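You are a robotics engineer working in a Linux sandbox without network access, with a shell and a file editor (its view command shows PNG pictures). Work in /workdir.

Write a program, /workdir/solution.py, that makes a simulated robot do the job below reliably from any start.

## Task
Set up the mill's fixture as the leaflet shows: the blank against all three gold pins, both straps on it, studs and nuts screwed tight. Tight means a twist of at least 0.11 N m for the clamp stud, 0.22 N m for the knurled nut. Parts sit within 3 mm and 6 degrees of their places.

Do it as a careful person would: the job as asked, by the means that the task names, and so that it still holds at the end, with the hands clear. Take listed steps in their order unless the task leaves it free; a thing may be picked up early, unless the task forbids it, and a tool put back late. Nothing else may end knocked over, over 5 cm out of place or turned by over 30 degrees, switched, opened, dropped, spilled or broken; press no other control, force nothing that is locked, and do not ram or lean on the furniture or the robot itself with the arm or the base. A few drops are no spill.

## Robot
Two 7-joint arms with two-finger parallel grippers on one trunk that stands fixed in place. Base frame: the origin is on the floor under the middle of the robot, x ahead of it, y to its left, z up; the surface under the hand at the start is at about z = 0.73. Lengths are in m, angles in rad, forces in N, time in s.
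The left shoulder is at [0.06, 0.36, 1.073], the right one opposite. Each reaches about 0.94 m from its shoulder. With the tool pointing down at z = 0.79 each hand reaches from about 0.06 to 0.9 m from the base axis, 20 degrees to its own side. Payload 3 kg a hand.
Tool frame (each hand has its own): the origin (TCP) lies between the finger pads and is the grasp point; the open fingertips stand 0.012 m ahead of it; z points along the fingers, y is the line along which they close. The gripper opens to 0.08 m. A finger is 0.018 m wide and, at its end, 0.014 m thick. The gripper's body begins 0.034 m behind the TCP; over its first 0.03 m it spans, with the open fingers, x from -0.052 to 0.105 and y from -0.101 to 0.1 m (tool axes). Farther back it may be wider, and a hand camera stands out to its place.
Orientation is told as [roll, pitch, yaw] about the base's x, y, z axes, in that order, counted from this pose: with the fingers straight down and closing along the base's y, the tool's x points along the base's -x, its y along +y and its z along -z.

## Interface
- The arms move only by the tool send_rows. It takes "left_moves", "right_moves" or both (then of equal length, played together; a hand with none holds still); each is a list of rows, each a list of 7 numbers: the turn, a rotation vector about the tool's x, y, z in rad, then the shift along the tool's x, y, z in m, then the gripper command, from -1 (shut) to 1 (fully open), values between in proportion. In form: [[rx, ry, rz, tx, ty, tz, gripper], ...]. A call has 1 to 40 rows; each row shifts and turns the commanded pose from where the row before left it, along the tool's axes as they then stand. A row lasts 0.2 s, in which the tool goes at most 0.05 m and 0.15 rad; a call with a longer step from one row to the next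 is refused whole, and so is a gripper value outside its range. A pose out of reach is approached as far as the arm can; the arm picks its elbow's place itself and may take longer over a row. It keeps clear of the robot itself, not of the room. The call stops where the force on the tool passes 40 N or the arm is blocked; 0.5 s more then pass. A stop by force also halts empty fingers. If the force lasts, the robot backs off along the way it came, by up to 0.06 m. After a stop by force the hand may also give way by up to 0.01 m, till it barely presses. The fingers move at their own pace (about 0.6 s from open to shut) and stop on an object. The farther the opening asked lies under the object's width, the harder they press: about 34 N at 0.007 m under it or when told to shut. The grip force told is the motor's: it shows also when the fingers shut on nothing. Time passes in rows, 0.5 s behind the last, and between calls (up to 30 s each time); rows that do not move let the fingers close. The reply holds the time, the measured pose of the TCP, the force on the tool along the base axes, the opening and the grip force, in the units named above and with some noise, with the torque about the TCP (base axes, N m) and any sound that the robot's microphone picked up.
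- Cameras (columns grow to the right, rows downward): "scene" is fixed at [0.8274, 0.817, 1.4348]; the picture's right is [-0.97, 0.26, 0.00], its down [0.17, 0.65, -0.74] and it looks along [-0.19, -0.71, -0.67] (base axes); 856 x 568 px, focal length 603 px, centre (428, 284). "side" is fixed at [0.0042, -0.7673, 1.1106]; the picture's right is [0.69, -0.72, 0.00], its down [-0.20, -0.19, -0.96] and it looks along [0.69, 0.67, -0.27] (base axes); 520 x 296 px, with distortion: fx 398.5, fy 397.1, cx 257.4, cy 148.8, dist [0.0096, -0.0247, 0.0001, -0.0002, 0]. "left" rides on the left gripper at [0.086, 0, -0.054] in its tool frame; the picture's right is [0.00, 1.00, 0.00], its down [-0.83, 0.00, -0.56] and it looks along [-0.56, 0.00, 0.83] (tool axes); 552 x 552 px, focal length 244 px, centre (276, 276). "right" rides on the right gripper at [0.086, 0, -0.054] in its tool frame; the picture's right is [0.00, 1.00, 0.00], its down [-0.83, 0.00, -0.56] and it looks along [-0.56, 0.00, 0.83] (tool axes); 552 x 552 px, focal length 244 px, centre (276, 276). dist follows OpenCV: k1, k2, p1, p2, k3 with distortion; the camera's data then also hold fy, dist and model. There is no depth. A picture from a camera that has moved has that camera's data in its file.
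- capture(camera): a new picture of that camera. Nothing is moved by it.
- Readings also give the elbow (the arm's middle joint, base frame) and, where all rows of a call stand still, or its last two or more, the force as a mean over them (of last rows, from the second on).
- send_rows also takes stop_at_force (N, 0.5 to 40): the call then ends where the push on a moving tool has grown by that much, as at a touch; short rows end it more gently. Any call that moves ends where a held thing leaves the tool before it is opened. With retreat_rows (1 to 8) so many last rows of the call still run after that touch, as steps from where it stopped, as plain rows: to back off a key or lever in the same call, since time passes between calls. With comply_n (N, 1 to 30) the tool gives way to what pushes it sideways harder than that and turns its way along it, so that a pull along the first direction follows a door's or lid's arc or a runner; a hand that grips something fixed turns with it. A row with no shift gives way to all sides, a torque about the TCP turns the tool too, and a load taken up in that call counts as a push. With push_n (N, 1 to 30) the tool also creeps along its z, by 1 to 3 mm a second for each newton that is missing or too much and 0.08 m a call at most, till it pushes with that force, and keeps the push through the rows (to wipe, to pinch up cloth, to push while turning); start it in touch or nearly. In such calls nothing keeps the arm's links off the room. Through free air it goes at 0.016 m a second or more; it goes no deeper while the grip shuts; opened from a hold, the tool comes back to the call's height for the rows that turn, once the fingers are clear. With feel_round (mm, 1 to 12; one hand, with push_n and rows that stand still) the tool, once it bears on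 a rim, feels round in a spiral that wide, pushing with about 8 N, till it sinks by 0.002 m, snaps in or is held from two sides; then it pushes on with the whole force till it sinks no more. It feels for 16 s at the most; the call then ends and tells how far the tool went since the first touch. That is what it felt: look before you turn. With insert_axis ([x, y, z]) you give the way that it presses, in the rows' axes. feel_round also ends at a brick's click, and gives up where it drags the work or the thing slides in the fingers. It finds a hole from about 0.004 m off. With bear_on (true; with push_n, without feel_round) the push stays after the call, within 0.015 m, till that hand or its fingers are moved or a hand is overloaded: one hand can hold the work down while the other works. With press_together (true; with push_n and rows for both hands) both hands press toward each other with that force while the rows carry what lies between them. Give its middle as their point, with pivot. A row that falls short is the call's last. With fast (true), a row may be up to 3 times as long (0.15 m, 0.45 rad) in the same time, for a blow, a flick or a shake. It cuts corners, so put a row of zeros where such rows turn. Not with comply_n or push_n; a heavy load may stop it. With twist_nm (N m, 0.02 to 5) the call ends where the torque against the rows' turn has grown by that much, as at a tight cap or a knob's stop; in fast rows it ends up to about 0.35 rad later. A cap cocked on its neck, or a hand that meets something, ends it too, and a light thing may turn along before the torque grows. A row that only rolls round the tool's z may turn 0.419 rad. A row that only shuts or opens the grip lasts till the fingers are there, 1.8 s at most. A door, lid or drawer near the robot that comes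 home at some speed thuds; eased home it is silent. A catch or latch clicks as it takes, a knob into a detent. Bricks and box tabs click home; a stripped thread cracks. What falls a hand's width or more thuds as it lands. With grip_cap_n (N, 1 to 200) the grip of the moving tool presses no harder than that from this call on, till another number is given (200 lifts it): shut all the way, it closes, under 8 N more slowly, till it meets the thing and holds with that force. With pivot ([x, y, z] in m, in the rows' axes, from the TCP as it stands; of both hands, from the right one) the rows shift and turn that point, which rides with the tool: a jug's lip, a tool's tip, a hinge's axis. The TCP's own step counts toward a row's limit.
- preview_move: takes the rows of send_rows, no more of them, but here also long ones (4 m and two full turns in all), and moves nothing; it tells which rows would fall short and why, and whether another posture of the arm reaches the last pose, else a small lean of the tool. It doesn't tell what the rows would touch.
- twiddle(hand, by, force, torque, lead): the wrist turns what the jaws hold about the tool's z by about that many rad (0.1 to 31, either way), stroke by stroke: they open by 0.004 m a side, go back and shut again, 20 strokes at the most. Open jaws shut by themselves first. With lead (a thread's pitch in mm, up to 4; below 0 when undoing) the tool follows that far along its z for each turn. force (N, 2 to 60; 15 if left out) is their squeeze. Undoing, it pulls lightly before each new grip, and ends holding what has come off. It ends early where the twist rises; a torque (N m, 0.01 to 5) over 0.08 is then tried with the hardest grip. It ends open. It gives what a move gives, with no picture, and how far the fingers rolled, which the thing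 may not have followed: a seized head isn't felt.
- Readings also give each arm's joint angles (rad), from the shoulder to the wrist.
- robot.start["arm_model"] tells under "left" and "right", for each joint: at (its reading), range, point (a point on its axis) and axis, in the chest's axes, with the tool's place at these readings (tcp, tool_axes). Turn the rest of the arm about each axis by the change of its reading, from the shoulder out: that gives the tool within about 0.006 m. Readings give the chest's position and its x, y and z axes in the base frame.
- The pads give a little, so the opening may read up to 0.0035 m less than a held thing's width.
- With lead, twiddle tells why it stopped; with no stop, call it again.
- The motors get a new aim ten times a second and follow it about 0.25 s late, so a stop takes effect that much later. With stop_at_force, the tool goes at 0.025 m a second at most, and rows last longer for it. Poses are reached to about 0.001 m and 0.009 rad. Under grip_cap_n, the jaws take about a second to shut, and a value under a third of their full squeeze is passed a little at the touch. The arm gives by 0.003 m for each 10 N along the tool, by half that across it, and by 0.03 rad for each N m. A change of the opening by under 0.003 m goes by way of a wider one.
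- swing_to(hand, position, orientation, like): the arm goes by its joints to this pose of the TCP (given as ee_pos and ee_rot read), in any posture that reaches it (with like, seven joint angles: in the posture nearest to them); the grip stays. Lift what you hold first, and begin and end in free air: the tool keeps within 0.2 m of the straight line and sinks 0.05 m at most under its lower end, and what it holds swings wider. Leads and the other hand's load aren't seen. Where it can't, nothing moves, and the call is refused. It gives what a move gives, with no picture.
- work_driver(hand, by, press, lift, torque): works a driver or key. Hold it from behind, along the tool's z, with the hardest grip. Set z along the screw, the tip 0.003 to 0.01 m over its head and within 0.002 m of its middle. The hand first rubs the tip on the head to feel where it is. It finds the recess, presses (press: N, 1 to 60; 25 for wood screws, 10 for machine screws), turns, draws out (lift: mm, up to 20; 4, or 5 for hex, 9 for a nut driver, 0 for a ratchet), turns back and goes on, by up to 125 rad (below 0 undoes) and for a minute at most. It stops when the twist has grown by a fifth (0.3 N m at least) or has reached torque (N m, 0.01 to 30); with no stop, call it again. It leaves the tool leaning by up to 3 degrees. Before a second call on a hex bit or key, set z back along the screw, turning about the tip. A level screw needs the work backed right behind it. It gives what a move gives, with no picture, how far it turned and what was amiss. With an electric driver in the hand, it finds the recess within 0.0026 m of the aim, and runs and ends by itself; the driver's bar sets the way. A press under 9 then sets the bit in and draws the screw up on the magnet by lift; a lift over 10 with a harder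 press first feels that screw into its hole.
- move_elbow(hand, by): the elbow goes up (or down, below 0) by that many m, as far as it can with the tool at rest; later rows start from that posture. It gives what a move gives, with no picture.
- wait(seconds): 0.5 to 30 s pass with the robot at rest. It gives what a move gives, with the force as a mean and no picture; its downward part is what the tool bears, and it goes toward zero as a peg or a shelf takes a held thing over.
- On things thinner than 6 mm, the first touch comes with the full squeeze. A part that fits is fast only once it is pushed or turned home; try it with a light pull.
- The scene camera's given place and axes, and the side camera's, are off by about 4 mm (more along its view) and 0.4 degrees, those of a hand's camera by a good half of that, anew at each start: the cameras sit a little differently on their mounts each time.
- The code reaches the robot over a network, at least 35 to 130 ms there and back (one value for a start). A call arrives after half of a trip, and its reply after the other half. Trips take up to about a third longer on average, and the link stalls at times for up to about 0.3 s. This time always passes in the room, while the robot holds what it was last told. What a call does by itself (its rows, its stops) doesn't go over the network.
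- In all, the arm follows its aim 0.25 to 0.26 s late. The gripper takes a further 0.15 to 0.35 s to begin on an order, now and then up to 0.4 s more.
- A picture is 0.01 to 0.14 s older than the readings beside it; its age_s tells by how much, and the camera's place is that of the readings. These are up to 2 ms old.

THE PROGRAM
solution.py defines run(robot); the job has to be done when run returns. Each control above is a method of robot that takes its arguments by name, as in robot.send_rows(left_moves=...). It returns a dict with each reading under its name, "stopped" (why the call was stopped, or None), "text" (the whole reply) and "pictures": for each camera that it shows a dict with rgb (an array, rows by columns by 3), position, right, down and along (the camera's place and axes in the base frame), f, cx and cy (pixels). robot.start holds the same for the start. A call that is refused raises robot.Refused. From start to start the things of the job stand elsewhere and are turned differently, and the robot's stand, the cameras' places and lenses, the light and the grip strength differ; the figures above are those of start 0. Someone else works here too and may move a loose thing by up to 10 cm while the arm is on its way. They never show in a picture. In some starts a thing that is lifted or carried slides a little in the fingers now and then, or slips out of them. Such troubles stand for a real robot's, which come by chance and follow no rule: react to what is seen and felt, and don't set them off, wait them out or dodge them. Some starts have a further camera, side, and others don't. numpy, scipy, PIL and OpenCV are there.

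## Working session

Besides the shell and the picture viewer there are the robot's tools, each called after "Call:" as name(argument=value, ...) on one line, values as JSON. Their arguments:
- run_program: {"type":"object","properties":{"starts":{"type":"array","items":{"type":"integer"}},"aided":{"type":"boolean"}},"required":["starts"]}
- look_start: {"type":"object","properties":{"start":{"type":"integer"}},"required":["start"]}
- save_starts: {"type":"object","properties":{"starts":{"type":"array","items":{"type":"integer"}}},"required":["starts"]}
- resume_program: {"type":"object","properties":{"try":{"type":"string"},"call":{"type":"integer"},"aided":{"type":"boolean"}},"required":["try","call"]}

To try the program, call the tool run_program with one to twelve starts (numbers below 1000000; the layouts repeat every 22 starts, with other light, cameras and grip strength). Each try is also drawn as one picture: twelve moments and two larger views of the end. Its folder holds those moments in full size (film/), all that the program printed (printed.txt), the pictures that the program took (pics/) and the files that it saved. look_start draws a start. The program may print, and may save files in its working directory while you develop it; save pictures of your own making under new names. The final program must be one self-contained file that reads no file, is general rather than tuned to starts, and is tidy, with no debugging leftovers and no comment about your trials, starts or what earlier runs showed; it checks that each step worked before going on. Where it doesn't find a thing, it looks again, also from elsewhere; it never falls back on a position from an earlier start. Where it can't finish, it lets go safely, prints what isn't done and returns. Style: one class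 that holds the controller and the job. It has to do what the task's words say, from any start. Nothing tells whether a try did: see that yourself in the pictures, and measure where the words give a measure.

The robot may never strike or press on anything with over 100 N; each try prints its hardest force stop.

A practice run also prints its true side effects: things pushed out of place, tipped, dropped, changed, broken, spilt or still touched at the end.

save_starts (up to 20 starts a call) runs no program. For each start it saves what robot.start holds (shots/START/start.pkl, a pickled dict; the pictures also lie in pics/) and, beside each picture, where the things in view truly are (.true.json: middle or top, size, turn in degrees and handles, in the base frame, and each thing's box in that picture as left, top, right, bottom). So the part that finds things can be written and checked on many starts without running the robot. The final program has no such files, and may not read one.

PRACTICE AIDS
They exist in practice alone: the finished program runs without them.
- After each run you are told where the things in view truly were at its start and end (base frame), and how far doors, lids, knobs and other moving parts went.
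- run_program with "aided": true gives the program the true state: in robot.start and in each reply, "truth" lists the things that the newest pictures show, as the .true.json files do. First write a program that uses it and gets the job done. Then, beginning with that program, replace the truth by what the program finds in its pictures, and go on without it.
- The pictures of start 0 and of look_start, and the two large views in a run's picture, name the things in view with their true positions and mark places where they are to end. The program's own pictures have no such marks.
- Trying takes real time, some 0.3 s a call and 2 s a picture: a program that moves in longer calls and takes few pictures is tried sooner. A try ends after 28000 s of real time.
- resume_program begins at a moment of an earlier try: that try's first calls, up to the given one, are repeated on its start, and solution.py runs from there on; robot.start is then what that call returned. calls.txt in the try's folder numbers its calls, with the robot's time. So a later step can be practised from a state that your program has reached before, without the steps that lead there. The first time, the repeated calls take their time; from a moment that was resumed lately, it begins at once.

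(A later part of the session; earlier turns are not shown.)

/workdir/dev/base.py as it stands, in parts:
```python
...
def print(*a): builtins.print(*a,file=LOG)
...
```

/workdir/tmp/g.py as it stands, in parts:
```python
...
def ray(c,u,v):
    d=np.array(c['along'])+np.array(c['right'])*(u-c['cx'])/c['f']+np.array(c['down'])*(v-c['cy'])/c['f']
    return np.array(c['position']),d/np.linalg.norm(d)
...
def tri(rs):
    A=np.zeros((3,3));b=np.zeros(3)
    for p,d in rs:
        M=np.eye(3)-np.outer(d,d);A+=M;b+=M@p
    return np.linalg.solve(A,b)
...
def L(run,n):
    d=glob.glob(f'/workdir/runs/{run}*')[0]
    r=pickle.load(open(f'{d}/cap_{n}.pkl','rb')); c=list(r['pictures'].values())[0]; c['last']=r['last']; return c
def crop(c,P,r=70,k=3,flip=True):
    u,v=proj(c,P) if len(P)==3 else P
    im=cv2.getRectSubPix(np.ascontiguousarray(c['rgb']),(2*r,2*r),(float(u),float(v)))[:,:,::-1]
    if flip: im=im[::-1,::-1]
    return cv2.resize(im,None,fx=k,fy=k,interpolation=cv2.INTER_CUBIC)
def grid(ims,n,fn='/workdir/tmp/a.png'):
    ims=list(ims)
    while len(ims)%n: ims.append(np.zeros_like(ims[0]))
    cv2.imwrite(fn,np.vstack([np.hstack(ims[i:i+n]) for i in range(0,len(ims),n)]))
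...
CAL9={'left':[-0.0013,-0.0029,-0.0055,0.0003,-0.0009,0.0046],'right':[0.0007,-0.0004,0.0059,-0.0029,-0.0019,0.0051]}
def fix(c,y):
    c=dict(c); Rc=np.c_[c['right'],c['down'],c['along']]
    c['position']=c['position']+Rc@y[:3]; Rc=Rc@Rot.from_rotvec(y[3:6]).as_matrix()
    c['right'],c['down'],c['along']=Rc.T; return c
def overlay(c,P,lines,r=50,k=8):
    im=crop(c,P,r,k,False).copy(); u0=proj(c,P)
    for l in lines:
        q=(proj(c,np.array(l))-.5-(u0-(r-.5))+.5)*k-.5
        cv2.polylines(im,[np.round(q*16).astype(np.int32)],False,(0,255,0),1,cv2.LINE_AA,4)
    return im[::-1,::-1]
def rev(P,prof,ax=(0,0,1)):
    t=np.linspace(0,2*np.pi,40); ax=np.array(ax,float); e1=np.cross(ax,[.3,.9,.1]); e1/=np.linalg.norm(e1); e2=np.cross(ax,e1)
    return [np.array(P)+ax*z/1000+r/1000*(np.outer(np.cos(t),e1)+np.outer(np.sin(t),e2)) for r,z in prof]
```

View /workdir/start0/pics/000_scene.png

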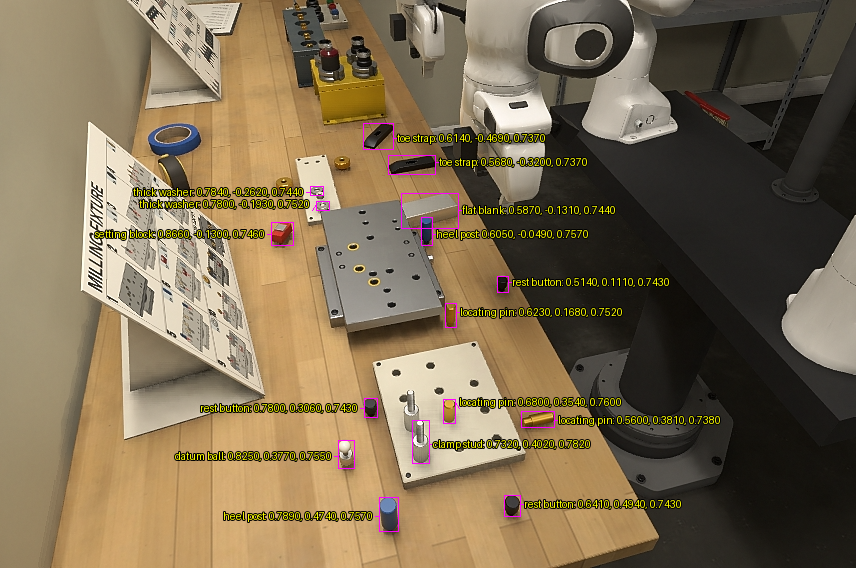

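```bash
cd /workdir; ls runs; ls runs/010_start0 | head -80; cd tmp; python -c "
import cv2,numpy as np
d='/workdir/runs/010_start0/'
ims=[cv2.imread(d+f'cap_left_s{i}.png')[::-1,::-1] for i in range(6)]
cv2.imwrite('a.png',np.vstack([np.hstack(ims[:3]),np.hstack(ims[3:])]))
ims=[cv2.imread(d+f'cap_right_s{i}.png')[::-1,::-1] for i in range(6)]
cv2.imwrite('b.png',np.vstack([np.hstack(ims[:3]),np.hstack(ims[3:])]))
"; cat /workdir/shots/0/pics/*scene*.true.json | head -60
```

```text
003_start1
004_start0
005_start0
006_start9
007_start9
008_start9
009_start31
009_start53
009_start75
009_start9
010_start0
010_start1
010_start10
010_start11
010_start2
010_start3
010_start4
010_start5
010_start6
010_start7
010_start8
011_start12
011_start13
011_start14
011_start15
011_start16
011_start17
011_start18
011_start19
011_start20
011_start21
011_start9
calls.txt
cap_left_c0.pkl
cap_left_c0.png
cap_left_c1.pkl
cap_left_c1.png
cap_left_c2.pkl
cap_left_c2.png
cap_left_c3.pkl
cap_left_c3.png
cap_left_c4.pkl
cap_left_c4.png
cap_left_c5.pkl
cap_left_c5.png
cap_left_p0.pkl
cap_left_p0.png
cap_left_p1.pkl
cap_left_p1.png
cap_left_p2.pkl
cap_left_p2.png
cap_left_p3.pkl
cap_left_p3.png
cap_left_p4.pkl
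cap_left_p4.png
cap_left_p5.pkl
cap_left_p5.png
cap_left_p6.pkl
cap_left_p6.png
cap_left_p7.pkl
cap_left_p7.png
cap_left_p8.pkl
cap_left_p8.png
cap_left_p9.pkl
cap_left_p9.png
cap_left_s0.pkl
cap_left_s0.png
cap_left_s1.pkl
cap_left_s1.png
cap_left_s2.pkl
cap_left_s2.png
cap_left_s3.pkl
cap_left_s3.png
cap_left_s4.pkl
cap_left_s4.png
cap_left_s5.pkl
cap_left_s5.png
cap_right_c0.pkl
cap_right_c0.png
cap_right_c1.pkl
cap_right_c1.png
cap_right_c2.pkl
cap_right_c2.png
cap_right_c3.pkl
cap_right_c3.png
cap_right_c4.pkl
cap_right_c4.png
cap_right_c5.pkl
cap_right_c5.png
cap_right_p0.pkl
cap_right_p0.png
cap_right_p1.pkl
cap_right_p1.png
cap_right_p2.pkl
cap_right_p2.png
cap_right_p3.pkl
cap_right_p3.png
cap_right_p4.pkl
cap_right_p4.png
cap_right_p5.pkl
cap_right_p5.png
cap_right_s0.pkl
cap_right_s0.png
cap_right_s1.pkl
cap_right_s1.png
cap_right_s2.pkl
cap_right_s2.png
cap_right_s3.pkl
cap_right_s3.png
cap_right_s4.pkl
cap_right_s4.png
cap_right_s5.pkl
{"time_s": 0.0, "things": [{"name": "rest button", "centre": [0.514, 0.111, 0.743], "size": [0.018, 0.018, 0.026], "yaw": 119.0, "tilt": 0, "foot_top_z": [0.73, 0.756], "box": [497, 276, 508, 292]}, {"name": "locating pin", "centre": [0.56, 0.381, 0.738], "size": [0.016, 0.016, 0.044], "yaw": -90.0, "tilt": 90, "foot_top_z": [0.728, 0.747], "box": [521, 411, 554, 427]}, {"name": "rest button", "centre": [0.641, 0.494, 0.743], "size": [0.018, 0.018, 0.026], "yaw": 75.0, "tilt": 0, "foot_top_z": [0.73, 0.756], "box": [504, 495, 520, 516]}, {"name": "locating pin", "centre": [0.68, 0.354, 0.76], "size": [0.016, 0.016, 0.044], "yaw": -90.0, "tilt": 0, "foot_top_z": [0.738, 0.782], "box": [443, 399, 455, 423]}, {"name": "rest button", "centre": [0.78, 0.306, 0.743], "size": [0.018, 0.018, 0.026], "yaw": -44.0, "tilt": 0, "foot_top_z":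 [0.73, 0.756], "box": [364, 398, 377, 417]}, {"name": "locating pin", "centre": [0.623, 0.168, 0.752], "size": [0.016, 0.016, 0.044], "yaw": -102.0, "tilt": 0, "foot_top_z": [0.73, 0.774], "box": [445, 303, 456, 327]}, {"name": "datum ball", "centre": [0.825, 0.377, 0.755], "size": [0.018, 0.018, 0.05], "yaw": -145.0, "tilt": 0, "foot_top_z": [0.73, 0.78], "box": [338, 440, 354, 468]}, {"name": "setting block", "centre": [0.866, -0.13, 0.746], "size": [0.042, 0.022, 0.032], "yaw": -122.0, "tilt": 0, "foot_top_z": [0.73, 0.762], "box": [271, 222, 293, 245]}, {"name": "flat blank", "centre": [0.587, -0.131, 0.744], "size": [0.12, 0.05, 0.028], "yaw": -172.0, "tilt": 0, "foot_top_z": [0.73, 0.758], "box": [401, 193, 458, 228]}, {"name": "heel post", "centre": [0.789, 0.474, 0.757], "size": [0.02, 0.02, 0.054], "yaw": -24.0, "tilt": 0, "foot_top_z": [0.73, 0.784], "box": [379, 497, 398, 531]}, {"name": "toe strap", "centre": [0.568, -0.32, 0.737], "size": [0.1, 0.03, 0.014], "yaw": -178.0, "tilt": 0, "foot_top_z": [0.73, 0.744], "box": [388, 155, 435, 174]}, {"name": "thick washer", "centre": [0.78, -0.193, 0.752], "size": [0.026, 0.026, 0.005], "yaw": -90.0, "tilt": 0, "foot_top_z": [0.75, 0.755], "box": [316, 201, 329, 210]}, {"name": "heel post", "centre": [0.605, -0.049, 0.757], "size": [0.02, 0.02, 0.054], "yaw": 176.0, "tilt": 0, "foot_top_z": [0.73, 0.784], "box": [421, 217, 432, 245]}, {"name": "toe strap", "centre": [0.614, -0.469, 0.737], "size": [0.1, 0.03, 0.014], "yaw": -129.0, "tilt": 0, "foot_top_z": [0.73, 0.744], "box": [363, 123, 393, 149]}, {"name": "thick washer", "centre": [0.784, -0.262, 0.744], "size": [0.026, 0.026, 0.005], "yaw": -90.0, "tilt": 0, "foot_top_z": [0.742, 0.747], "box": [310, 186, 323, 195]}, {"name": "clamp stud", "centre": [0.732, 0.402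, 0.782], "size": [0.02, 0.02, 0.084], "yaw": -90.0, "tilt": 0, "foot_top_z": [0.74, 0.824], "box": [412, 420, 429, 463]}]}
```

View /workdir/tmp/a.png

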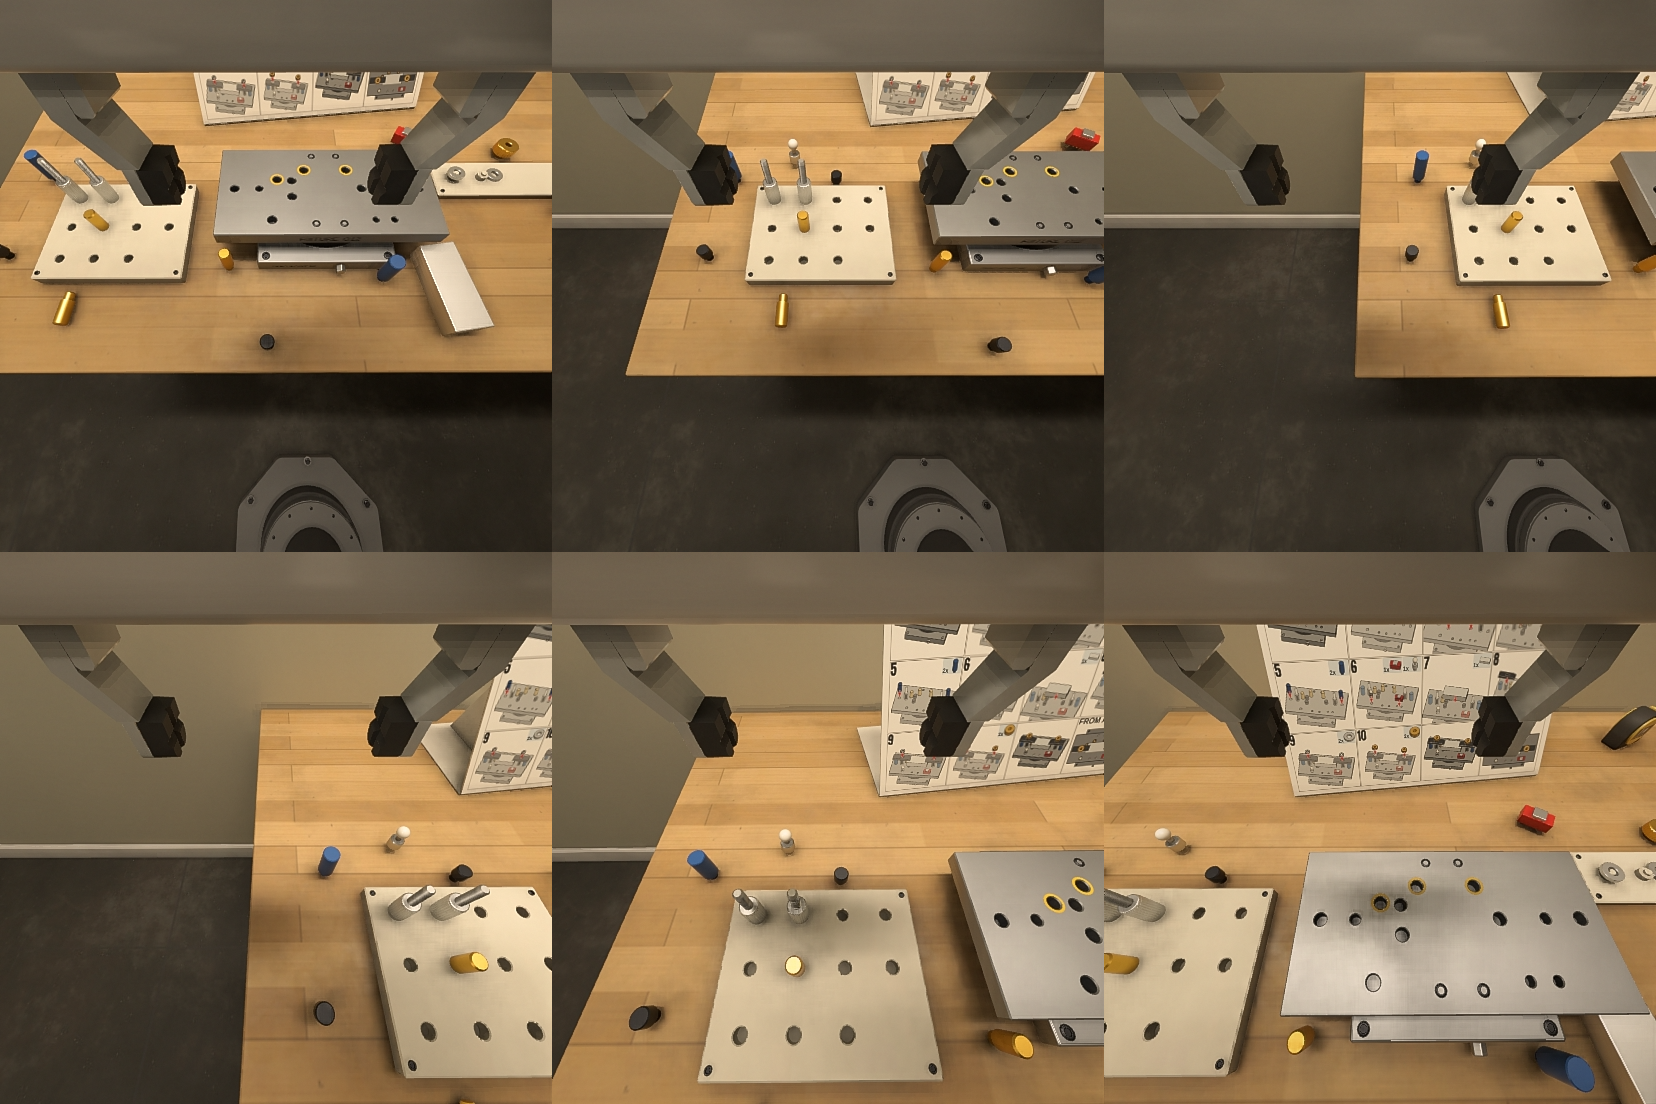

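View /workdir/tmp/b.png

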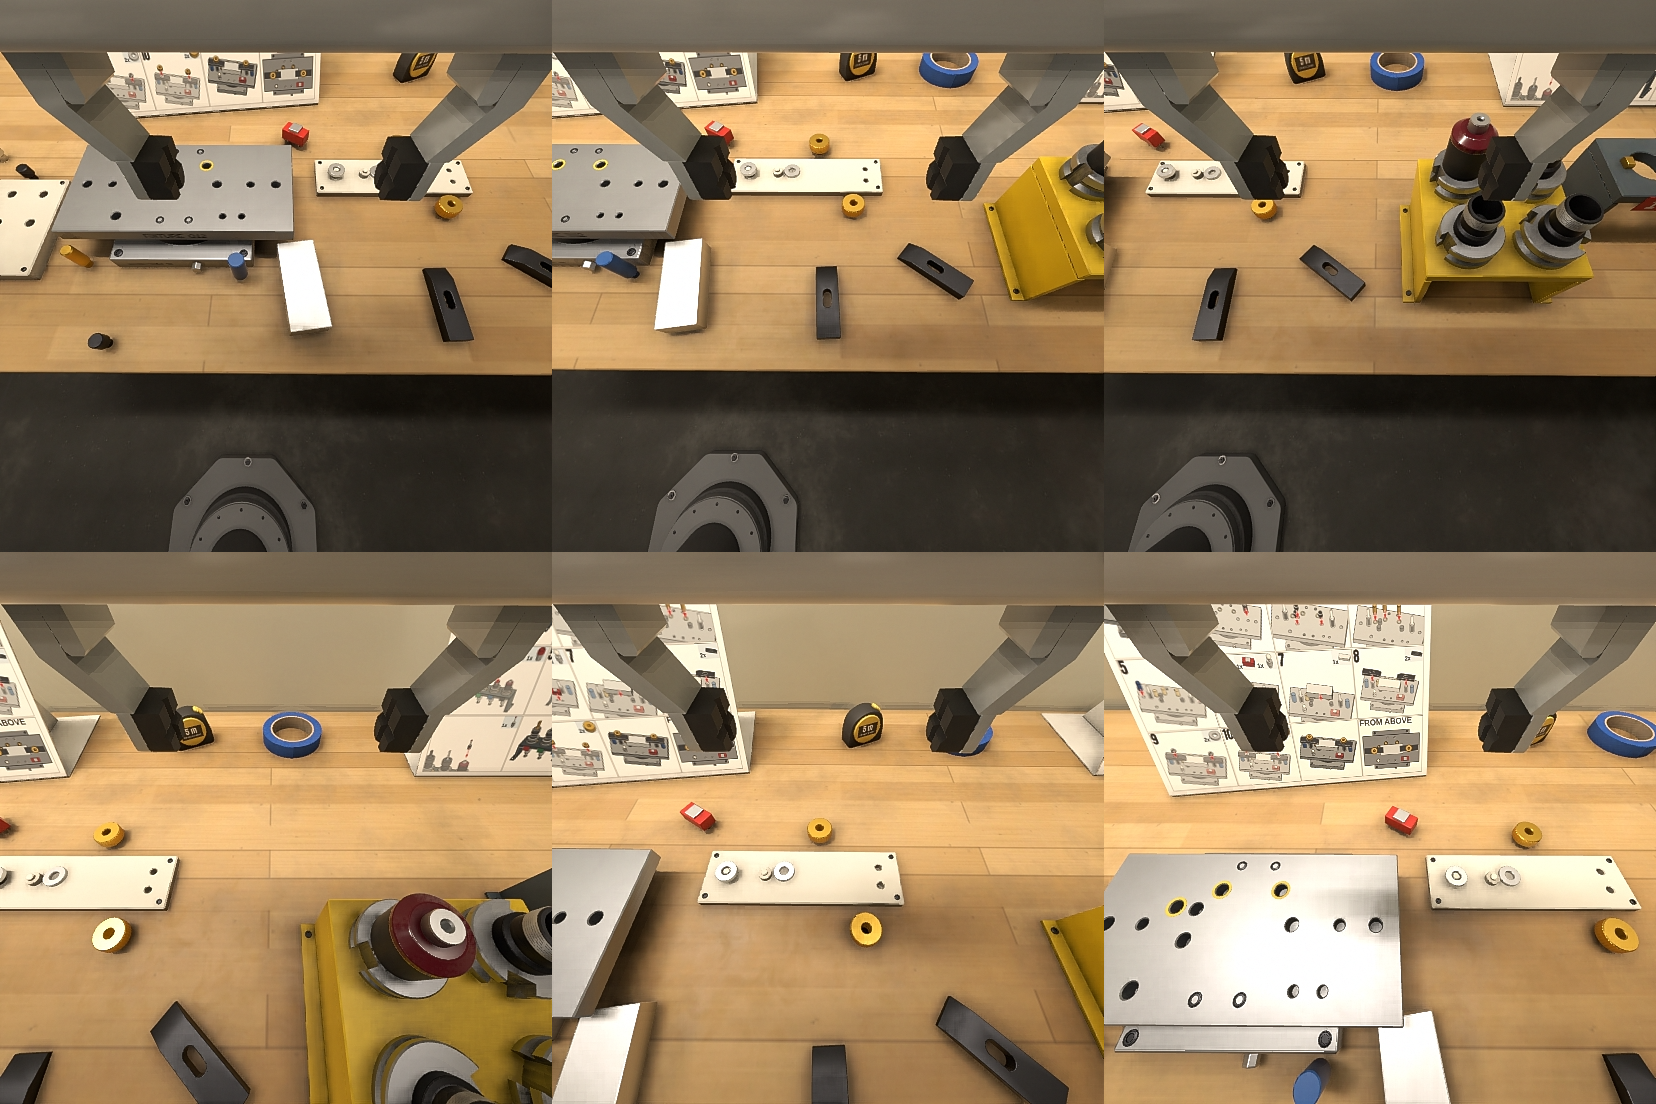

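```bash
cd /workdir/tmp; ls ../runs/007_start9 | tr '\n' ' '; cat ../shots/9/pics/*scene*.true.json | python -c "
import json,sys
for t in json.load(sys.stdin)['things']: print(t['name'],t['centre'],t['yaw'],t['tilt'],t['foot_top_z'])"
python -c "
from g import *
ims=[]
for n in ['nuta','nutb','nutc','blka','blkb','blkc','washa','washb','washc']:
    c=L('007',n); ims.append(crop(c,(276,276-30),65,4))
grid(ims,3)
"
```

```text
calls.txt cap_balla.pkl cap_blka.pkl cap_blkb.pkl cap_blkc.pkl cap_btna.pkl cap_g1.pkl cap_g2.pkl cap_g3.pkl cap_g4.pkl cap_left0.pkl cap_left1.pkl cap_left2.pkl cap_left3.pkl cap_left4.pkl cap_left5.pkl cap_left6.pkl cap_left7.pkl cap_left8.pkl cap_nuta.pkl cap_nutb.pkl cap_nutc.pkl cap_pina.pkl cap_posta.pkl cap_right0.pkl cap_right1.pkl cap_right2.pkl cap_right3.pkl cap_right4.pkl cap_right5.pkl cap_right6.pkl cap_right7.pkl cap_right8.pkl cap_strapa.pkl cap_strapb.pkl cap_strapc.pkl cap_studa.pkl cap_washa.pkl cap_washb.pkl cap_washc.pkl film film.png log.txt pics printed.txt solution.py rest button [0.463, 0.316, 0.743] 40.0 0 [0.73, 0.756]
locating pin [0.617, 0.469, 0.752] 140.0 0 [0.73, 0.774]
rest button [0.447, 0.148, 0.743] 80.0 0 [0.73, 0.756]
locating pin [0.58, 0.304, 0.76] -90.0 0 [0.738, 0.782]
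rest button [0.488, 0.368, 0.743] 109.0 0 [0.73, 0.756]
locating pin [0.58, 0.256, 0.76] -90.0 0 [0.738, 0.782]
datum ball [0.72, 0.042, 0.755] -162.0 0 [0.73, 0.78]
setting block [0.743, -0.258, 0.746] 130.0 0 [0.73, 0.762]
flat blank [0.53, -0.212, 0.744] 2.0 0 [0.73, 0.758]
heel post [0.446, 0.401, 0.757] -16.0 0 [0.73, 0.784]
toe strap [0.59, -0.313, 0.737] -23.0 0 [0.73, 0.744]
thick washer [0.68, -0.243, 0.752] -90.0 0 [0.75, 0.755]
heel post [0.844, 0.332, 0.757] 8.0 0 [0.73, 0.784]
toe strap [0.501, -0.465, 0.737] -129.0 0 [0.73, 0.744]
thick washer [0.68, -0.289, 0.752] -90.0 0 [0.75, 0.755]
clamp stud [0.632, 0.352, 0.782] -90.0 0 [0.74, 0.824]
```

View /workdir/tmp/a.png

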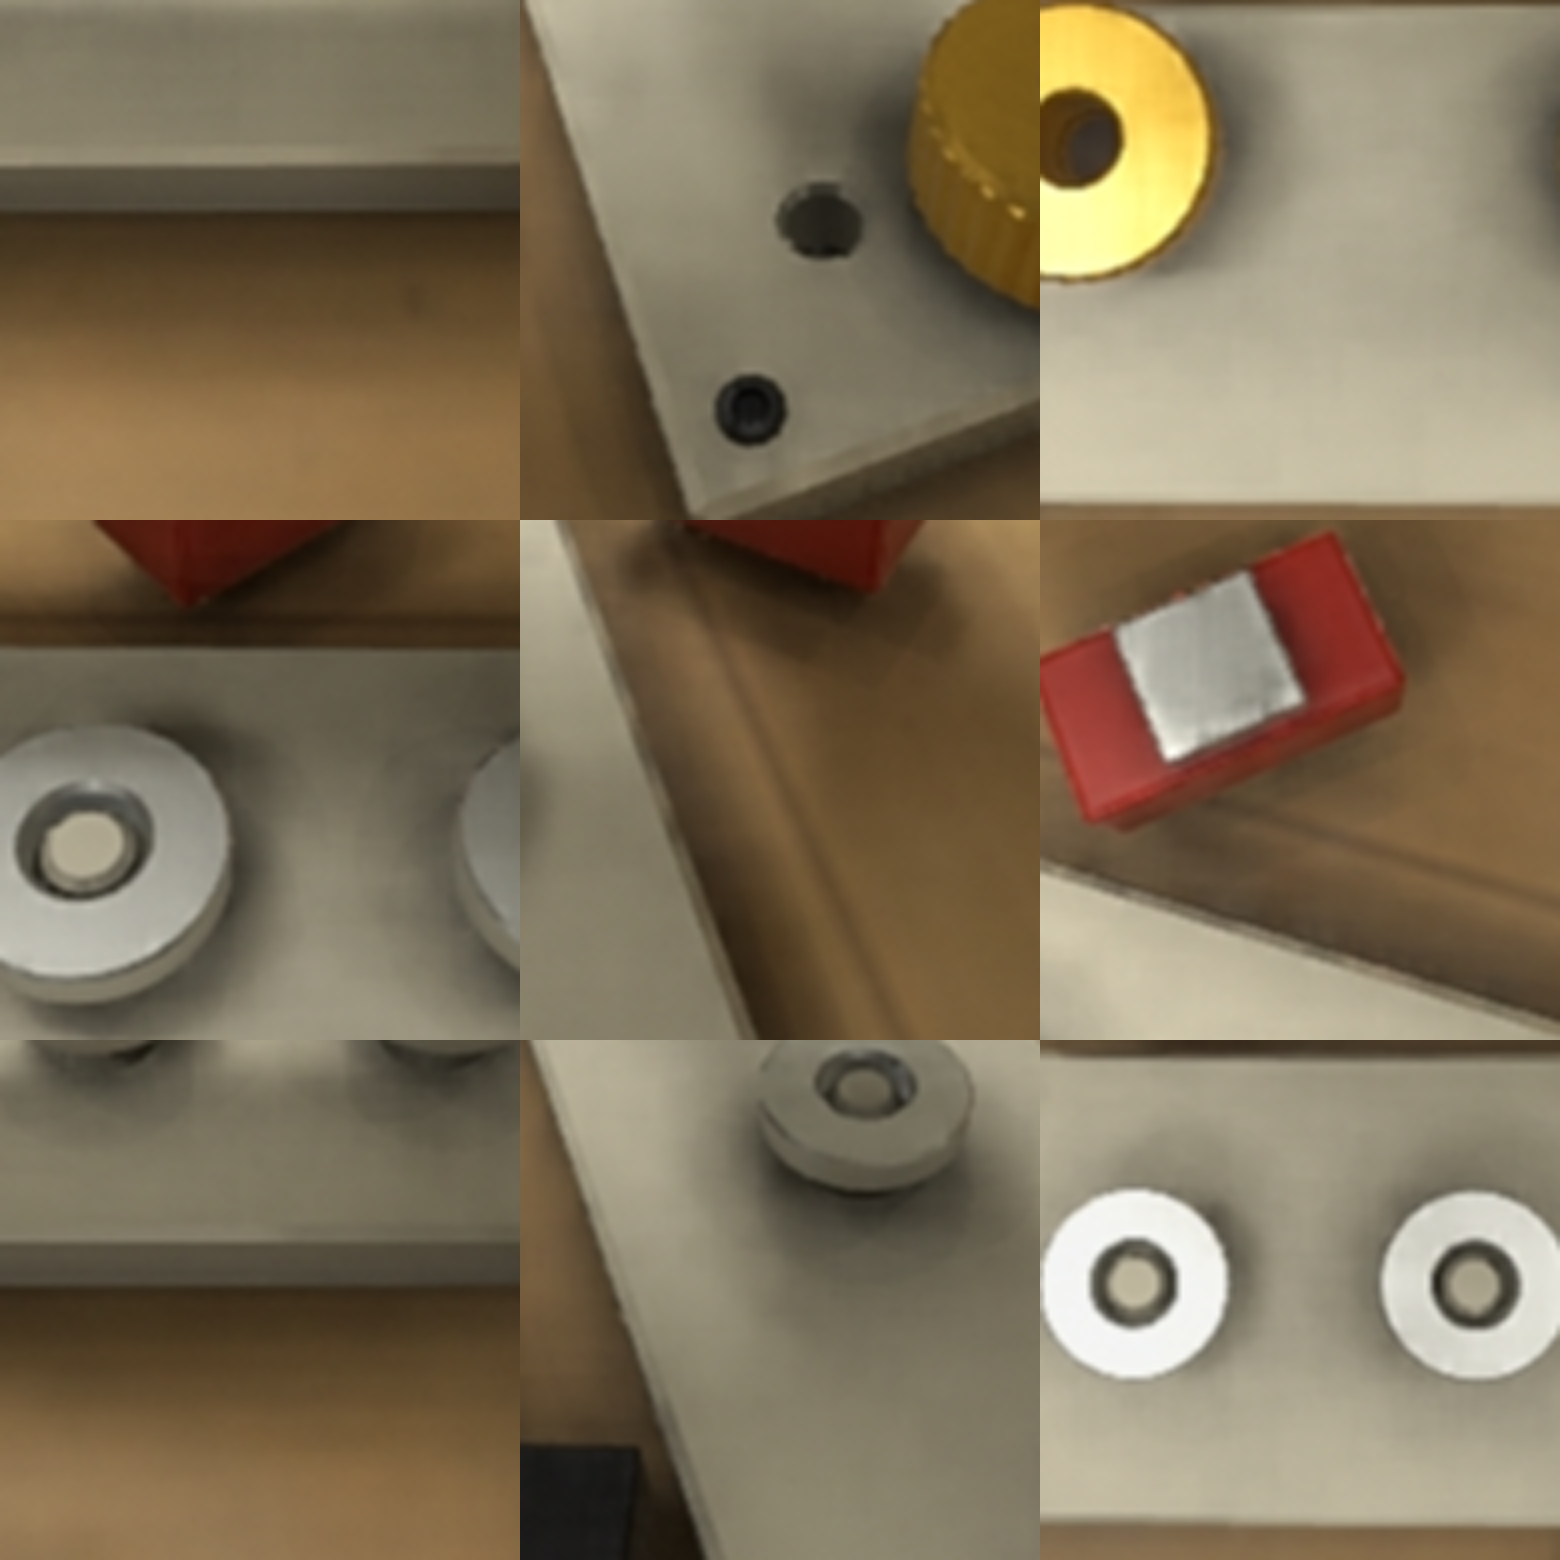

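```bash
cd /workdir/tmp; python -c "
from g import *
ims=[]
for n in ['nuta','nutb','nutc','blka','blkb','blkc','strapa','strapb','strapc']:
    c=L('007',n); ims.append(c['rgb'][::-1,::-1,::-1][72:440])
grid(ims,3)
"
```

```text
(no output)
```

View /workdir/tmp/a.png

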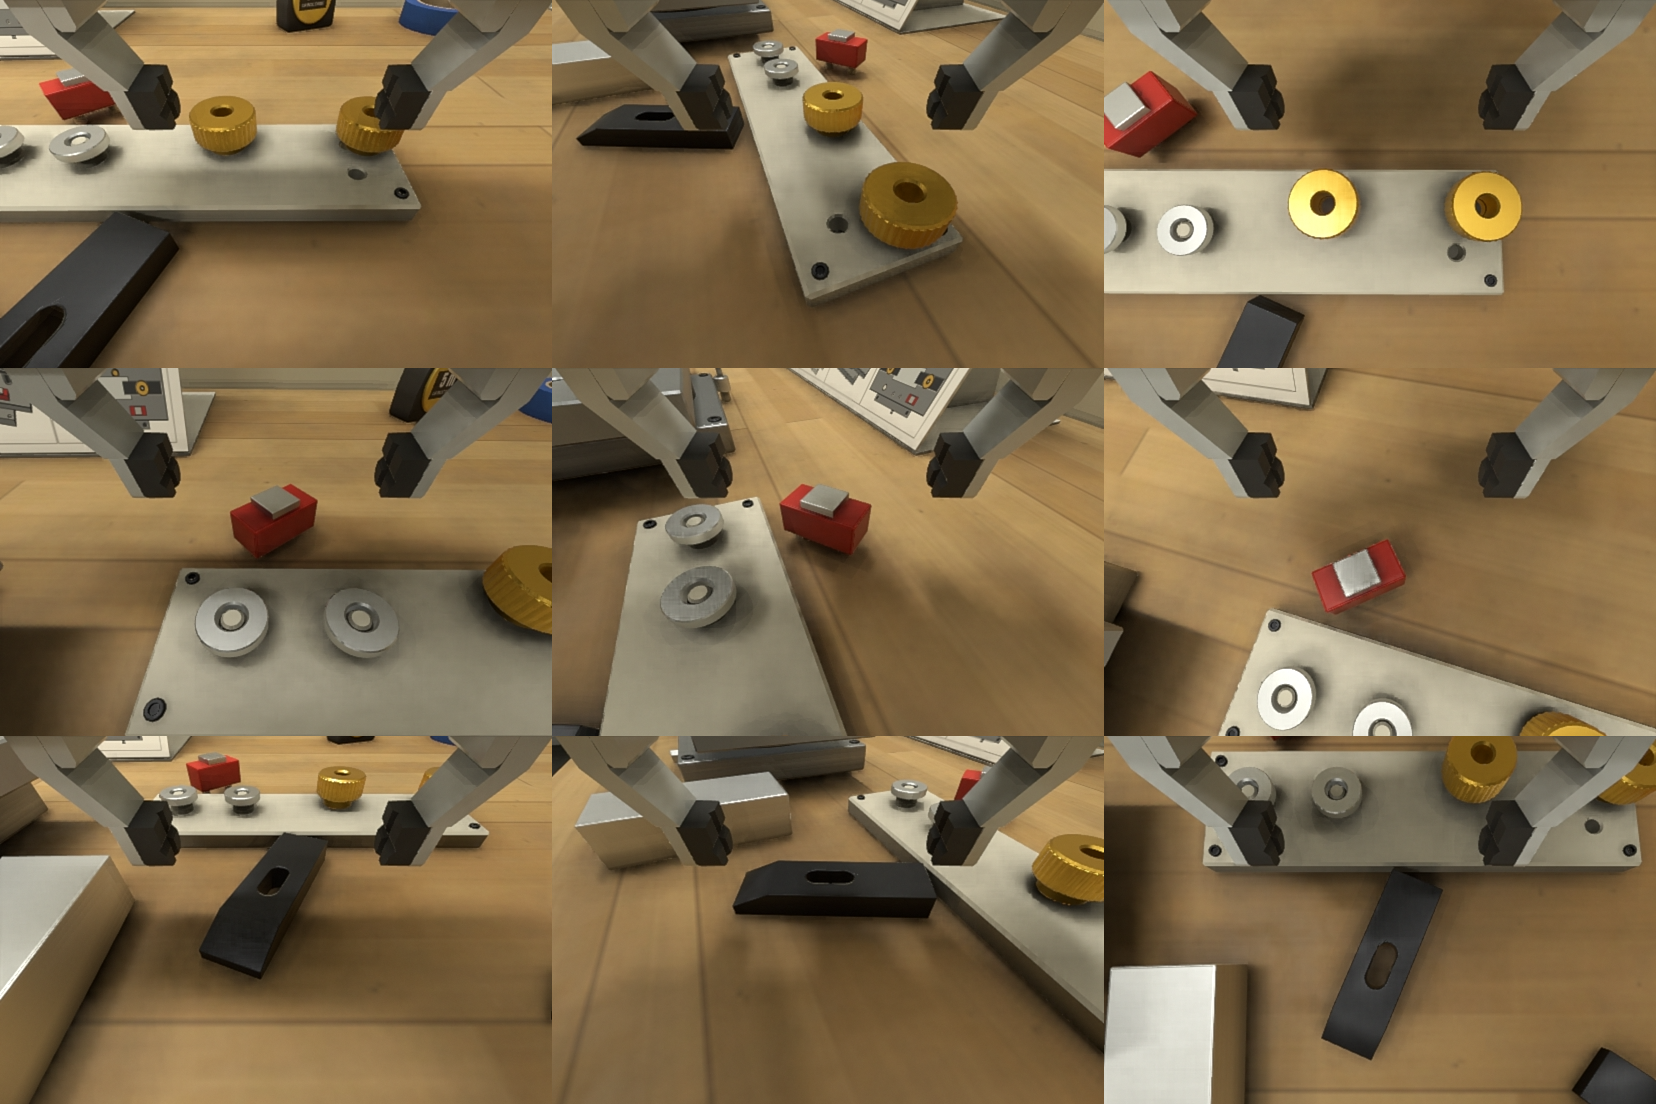

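```bash
cd /workdir/tmp; cat > m1.py <<'E'
from g import *
np.set_printoptions(suppress=True,precision=4,linewidth=150)
def C(n): return fix(L('007',n),np.array(CAL9['right']))
def T(*a):
    rs=[]
    for n,(x,y) in a:
        i=['nuta','nutb','nutc','blka','blkb','blkc','strapa','strapb','strapc'].index(n)
        u=552-(x-552*(i%3))-.5; v=552-(y-368*(i//3)+72)-.5
        rs.append(ray(C(n),u,v))
    return tri(rs)
n1=T(('nuta',(222,107)),('nutb',(833,93)),('nutc',(1322,202))); print('nut top',n1)
n2=T(('nutb',(909,189)),('nutc',(1487,205))); print(n2)
ims=[]
for n in ('nuta','nutb','nutc'):
    c=C(n); P=np.r_[n1[:2],.742]; h=(n1[2]-.742)*1000
    ims.append(overlay(c,P+[0,0,.012],rev(P,[(17,h),(17,h-14),(10,0),(5.5,h)]),55,5))
def box(P,yaw,x0,x1,y0,y1,z0,z1):
    R=Rot.from_euler('z',yaw,degrees=True).as_matrix()
    f=lambda x,y,z:np.array(P)+R@[x,y,z]/1000
    return [[f(x0,y0,z),f(x1,y0,z),f(x1,y1,z),f(x0,y1,z),f(x0,y0,z)] for z in (z0,z1)]+[[f(x,y,z0),f(x,y,z1)] for x in (x0,x1) for y in (y0,y1)]
for n in ('blka','blkb','blkc'):
    c=C(n); P=np.array([.743,-.258,.73])
    ims.append(overlay(c,P+[0,0,.016],box(P,130,-21,21,-11,11,10,28)+box(P,130,-9,9,-9,9,28,32),55,5))
for n in ('strapa','strapb','strapc'):
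    c=C(n); P=np.array([.59,-.313,.73])
    ims.append(overlay(c,P+[0,0,.007],box(P,-23,-50,50,-15,15,0,14)+box(P,-23,-13,13,-6,6,14,14)+box(P,-23,-50,-28,-15,15,7,14),137,2)[:550,:550])
ims=[cv2.resize(i,(550,550)) for i in ims]
grid(ims,3)
E
python m1.py
```

```text
nut top [ 0.6939 -0.3631  0.7645]
[ 0.6923 -0.4415  0.7636]
```

View /workdir/tmp/a.png

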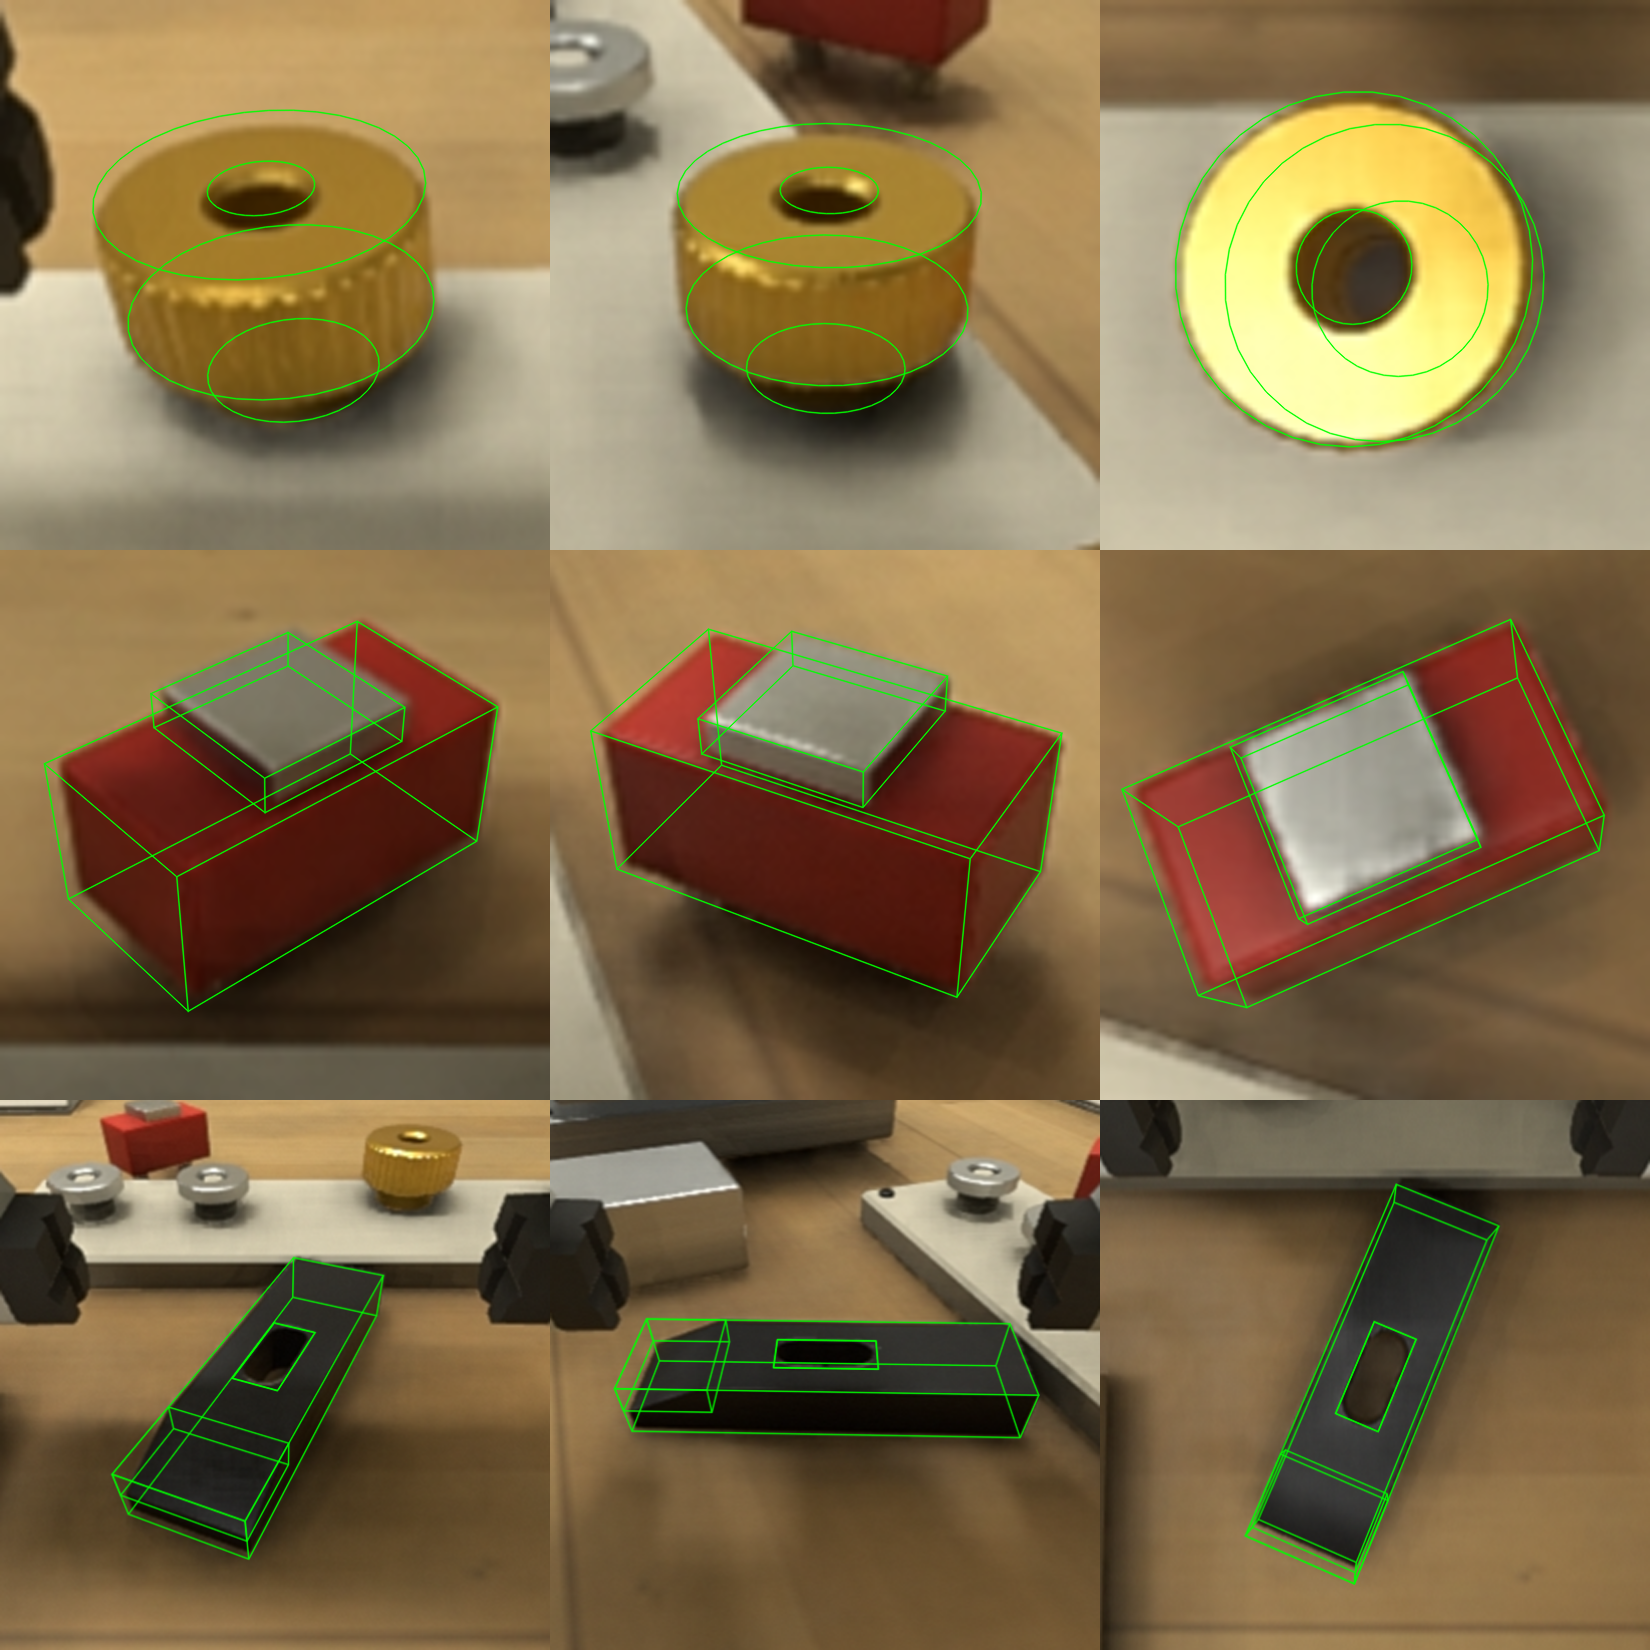

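```bash
cd /workdir/tmp
python -c "
from g import *
ims=[]
for n in ['g1','g2','g3','g4']:
    c=L('007',n); ims.append(cv2.resize(c['rgb'][::-1,::-1,::-1],None,fx=1.5,fy=1.5,interpolation=cv2.INTER_CUBIC)); l=c['last']; print(n,l['left_ee_pos'],l['left_ee_rot'],l['right_ee_pos'],l['right_ee_rot'],c['position'],l['left_width'],l['right_width'])
grid(ims,2)
import pickle
s=pickle.load(open('/workdir/shots/9/start.pkl','rb')); print(s['arm_model']); print([k for k in s]); print(s['text'])
"
```

```text
g1 [0.5499, 0.1206, 1.001] [-0.002, -0.996, -1.567] [0.5505, -0.1492, 0.9993] [0.003, 0.002, -0.006] [0.5489 0.2129 0.9589] 0.08 0.0799
g2 [0.5498, 0.1207, 1.0011] [-0.002, -0.996, -1.567] [0.5511, -0.1515, 1.0024] [0.005, 0.002, 1.571] [0.5488 0.213  0.9589] 0.08 0.0799
g3 [0.5498, 0.1208, 1.0011] [-0.002, -0.996, -1.567] [0.5501, -0.1487, 0.9995] [-0.002, 0.0, 1.571] [0.5488 0.2131 0.9589] 0.08 0.0202
g4 [0.5498, 0.1208, 1.0011] [-0.002, -0.996, -1.567] [0.5501, -0.1487, 0.9995] [-0.002, 0.0, 1.571] [ 0.5502 -0.2351  1.055 ] 0.08 0.0202
{'left': {'at': [0.10263, -0.00175, 0.03648, 2.19144, 0.0, 0.95208, 0.13893], 'range': [[-2.86234, 2.86234], [-1.72788, 1.72788], [-2.86234, 2.86234], [0.10472, 3.03687], [-2.86234, 2.86234], [-0.57596, 3.12414], [-3.64774, 2.07694]], 'point': [[0.06, 0.36, 0.0], [0.06, 0.36, 0.0], [0.0594, 0.3601, 0.316], [0.1411, 0.3486, 0.3161], [0.4983, 0.2986, 0.1606], [0.4983, 0.2986, 0.1606], [0.5854, 0.2865, 0.0536]], 'axis': [[0.0, 0.0, -1.0], [0.1024, 0.9947, 0.0], [0.0018, -0.0002, -1.0], [0.1386, 0.9903, 0.0001], [-0.8067, 0.1129, 0.5801], [0.1386, 0.9904, 0.0], [0.0001, 0.0, 1.0]], 'slides': [False, False, False, False, False, False, False], 'tcp': [0.5854, 0.2865, -0.0464], 'tool_axes': [[-1.0, 0.0, 0.0001], [0.0, 1.0, 0.0], [-0.0001, 0.0, -1.0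]]}, 'right': {'at': [0.355, -0.18867, 0.09215, 2.26806, 0.01972, 1.06151, 0.43581], 'range': [[-2.86234, 2.86234], [-1.72788, 1.72788], [-2.86234, 2.86234], [0.10472, 3.03687], [-2.86234, 2.86234], [-0.57596, 3.12414], [-3.64774, 2.07694]], 'point': [[0.06, -0.36, 0.0], [0.06, -0.36, 0.0], [0.0044, -0.3806, 0.3104], [0.0775, -0.3454, 0.3258], [0.4171, -0.1854, 0.2106], [0.4171, -0.1854, 0.2106], [0.4969, -0.1483, 0.1036]], 'axis': [[0.0, 0.0, 1.0], [-0.3475, 0.9377, 0.0], [-0.1759, -0.0652, 0.9823], [-0.4309, 0.9023, -0.0173], [0.7914, 0.3686, -0.4876], [-0.4222, 0.9065, 0.0], [0.0, 0.0, -1.0]], 'slides': [False, False, False, False, False, False, False], 'tcp': [0.4969, -0.1483, 0.0036], 'tool_axes': [[-1.0, 0.0, 0.0], [-0.0001, 1.0, 0.0], [0.0, 0.0, -1.0]]}}
['stopped', 'text', 'clock', 'left_ee_pos', 'left_ee_rot', 'left_ft_force', 'left_wrist_torque', 'left_width', 'left_finger_force', 'left_joint angles', 'left_elbow', 'right_ee_pos', 'right_ee_rot', 'right_ft_force', 'right_wrist_torque', 'right_width', 'right_finger_force', 'right_joint angles', 'right_elbow', 'chest position', 'chest axes', 'pictures', 'arm_model']
clock: 0.0
left_ee_pos: [0.5854, 0.2865, 1.0265]
left_ee_rot: [0.0, 0.0, 0.0]
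left_ft_force: [0.2, -0.6, -0.2]
left_wrist_torque: [-0.02, 0.01, 0.02]
left_width: 0.08
left_finger_force: 0.1
left_joint angles: [0.103, -0.002, 0.037, 2.192, 0.0, 0.951, 0.14]
left_elbow: [0.1406, 0.3475, 1.3902]
right_ee_pos: [0.4968, -0.1483, 1.0765]
right_ee_rot: [0.0, 0.0, 0.0]
right_ft_force: [0.0, 0.6, -1.0]
right_wrist_torque: [-0.03, -0.01, -0.01]
right_width: 0.0799
right_finger_force: 0.0
right_joint angles: [0.354, -0.188, 0.093, 2.269, 0.019, 1.061, 0.436]
right_elbow: [0.0757, -0.3464, 1.3995]
chest position: [0.0001, 0.0001, 1.073]
chest axes: [[1.0, 0.0, 0.0], [0.0, 1.0, 0.0], [0.0, 0.0, 1.0]]
```

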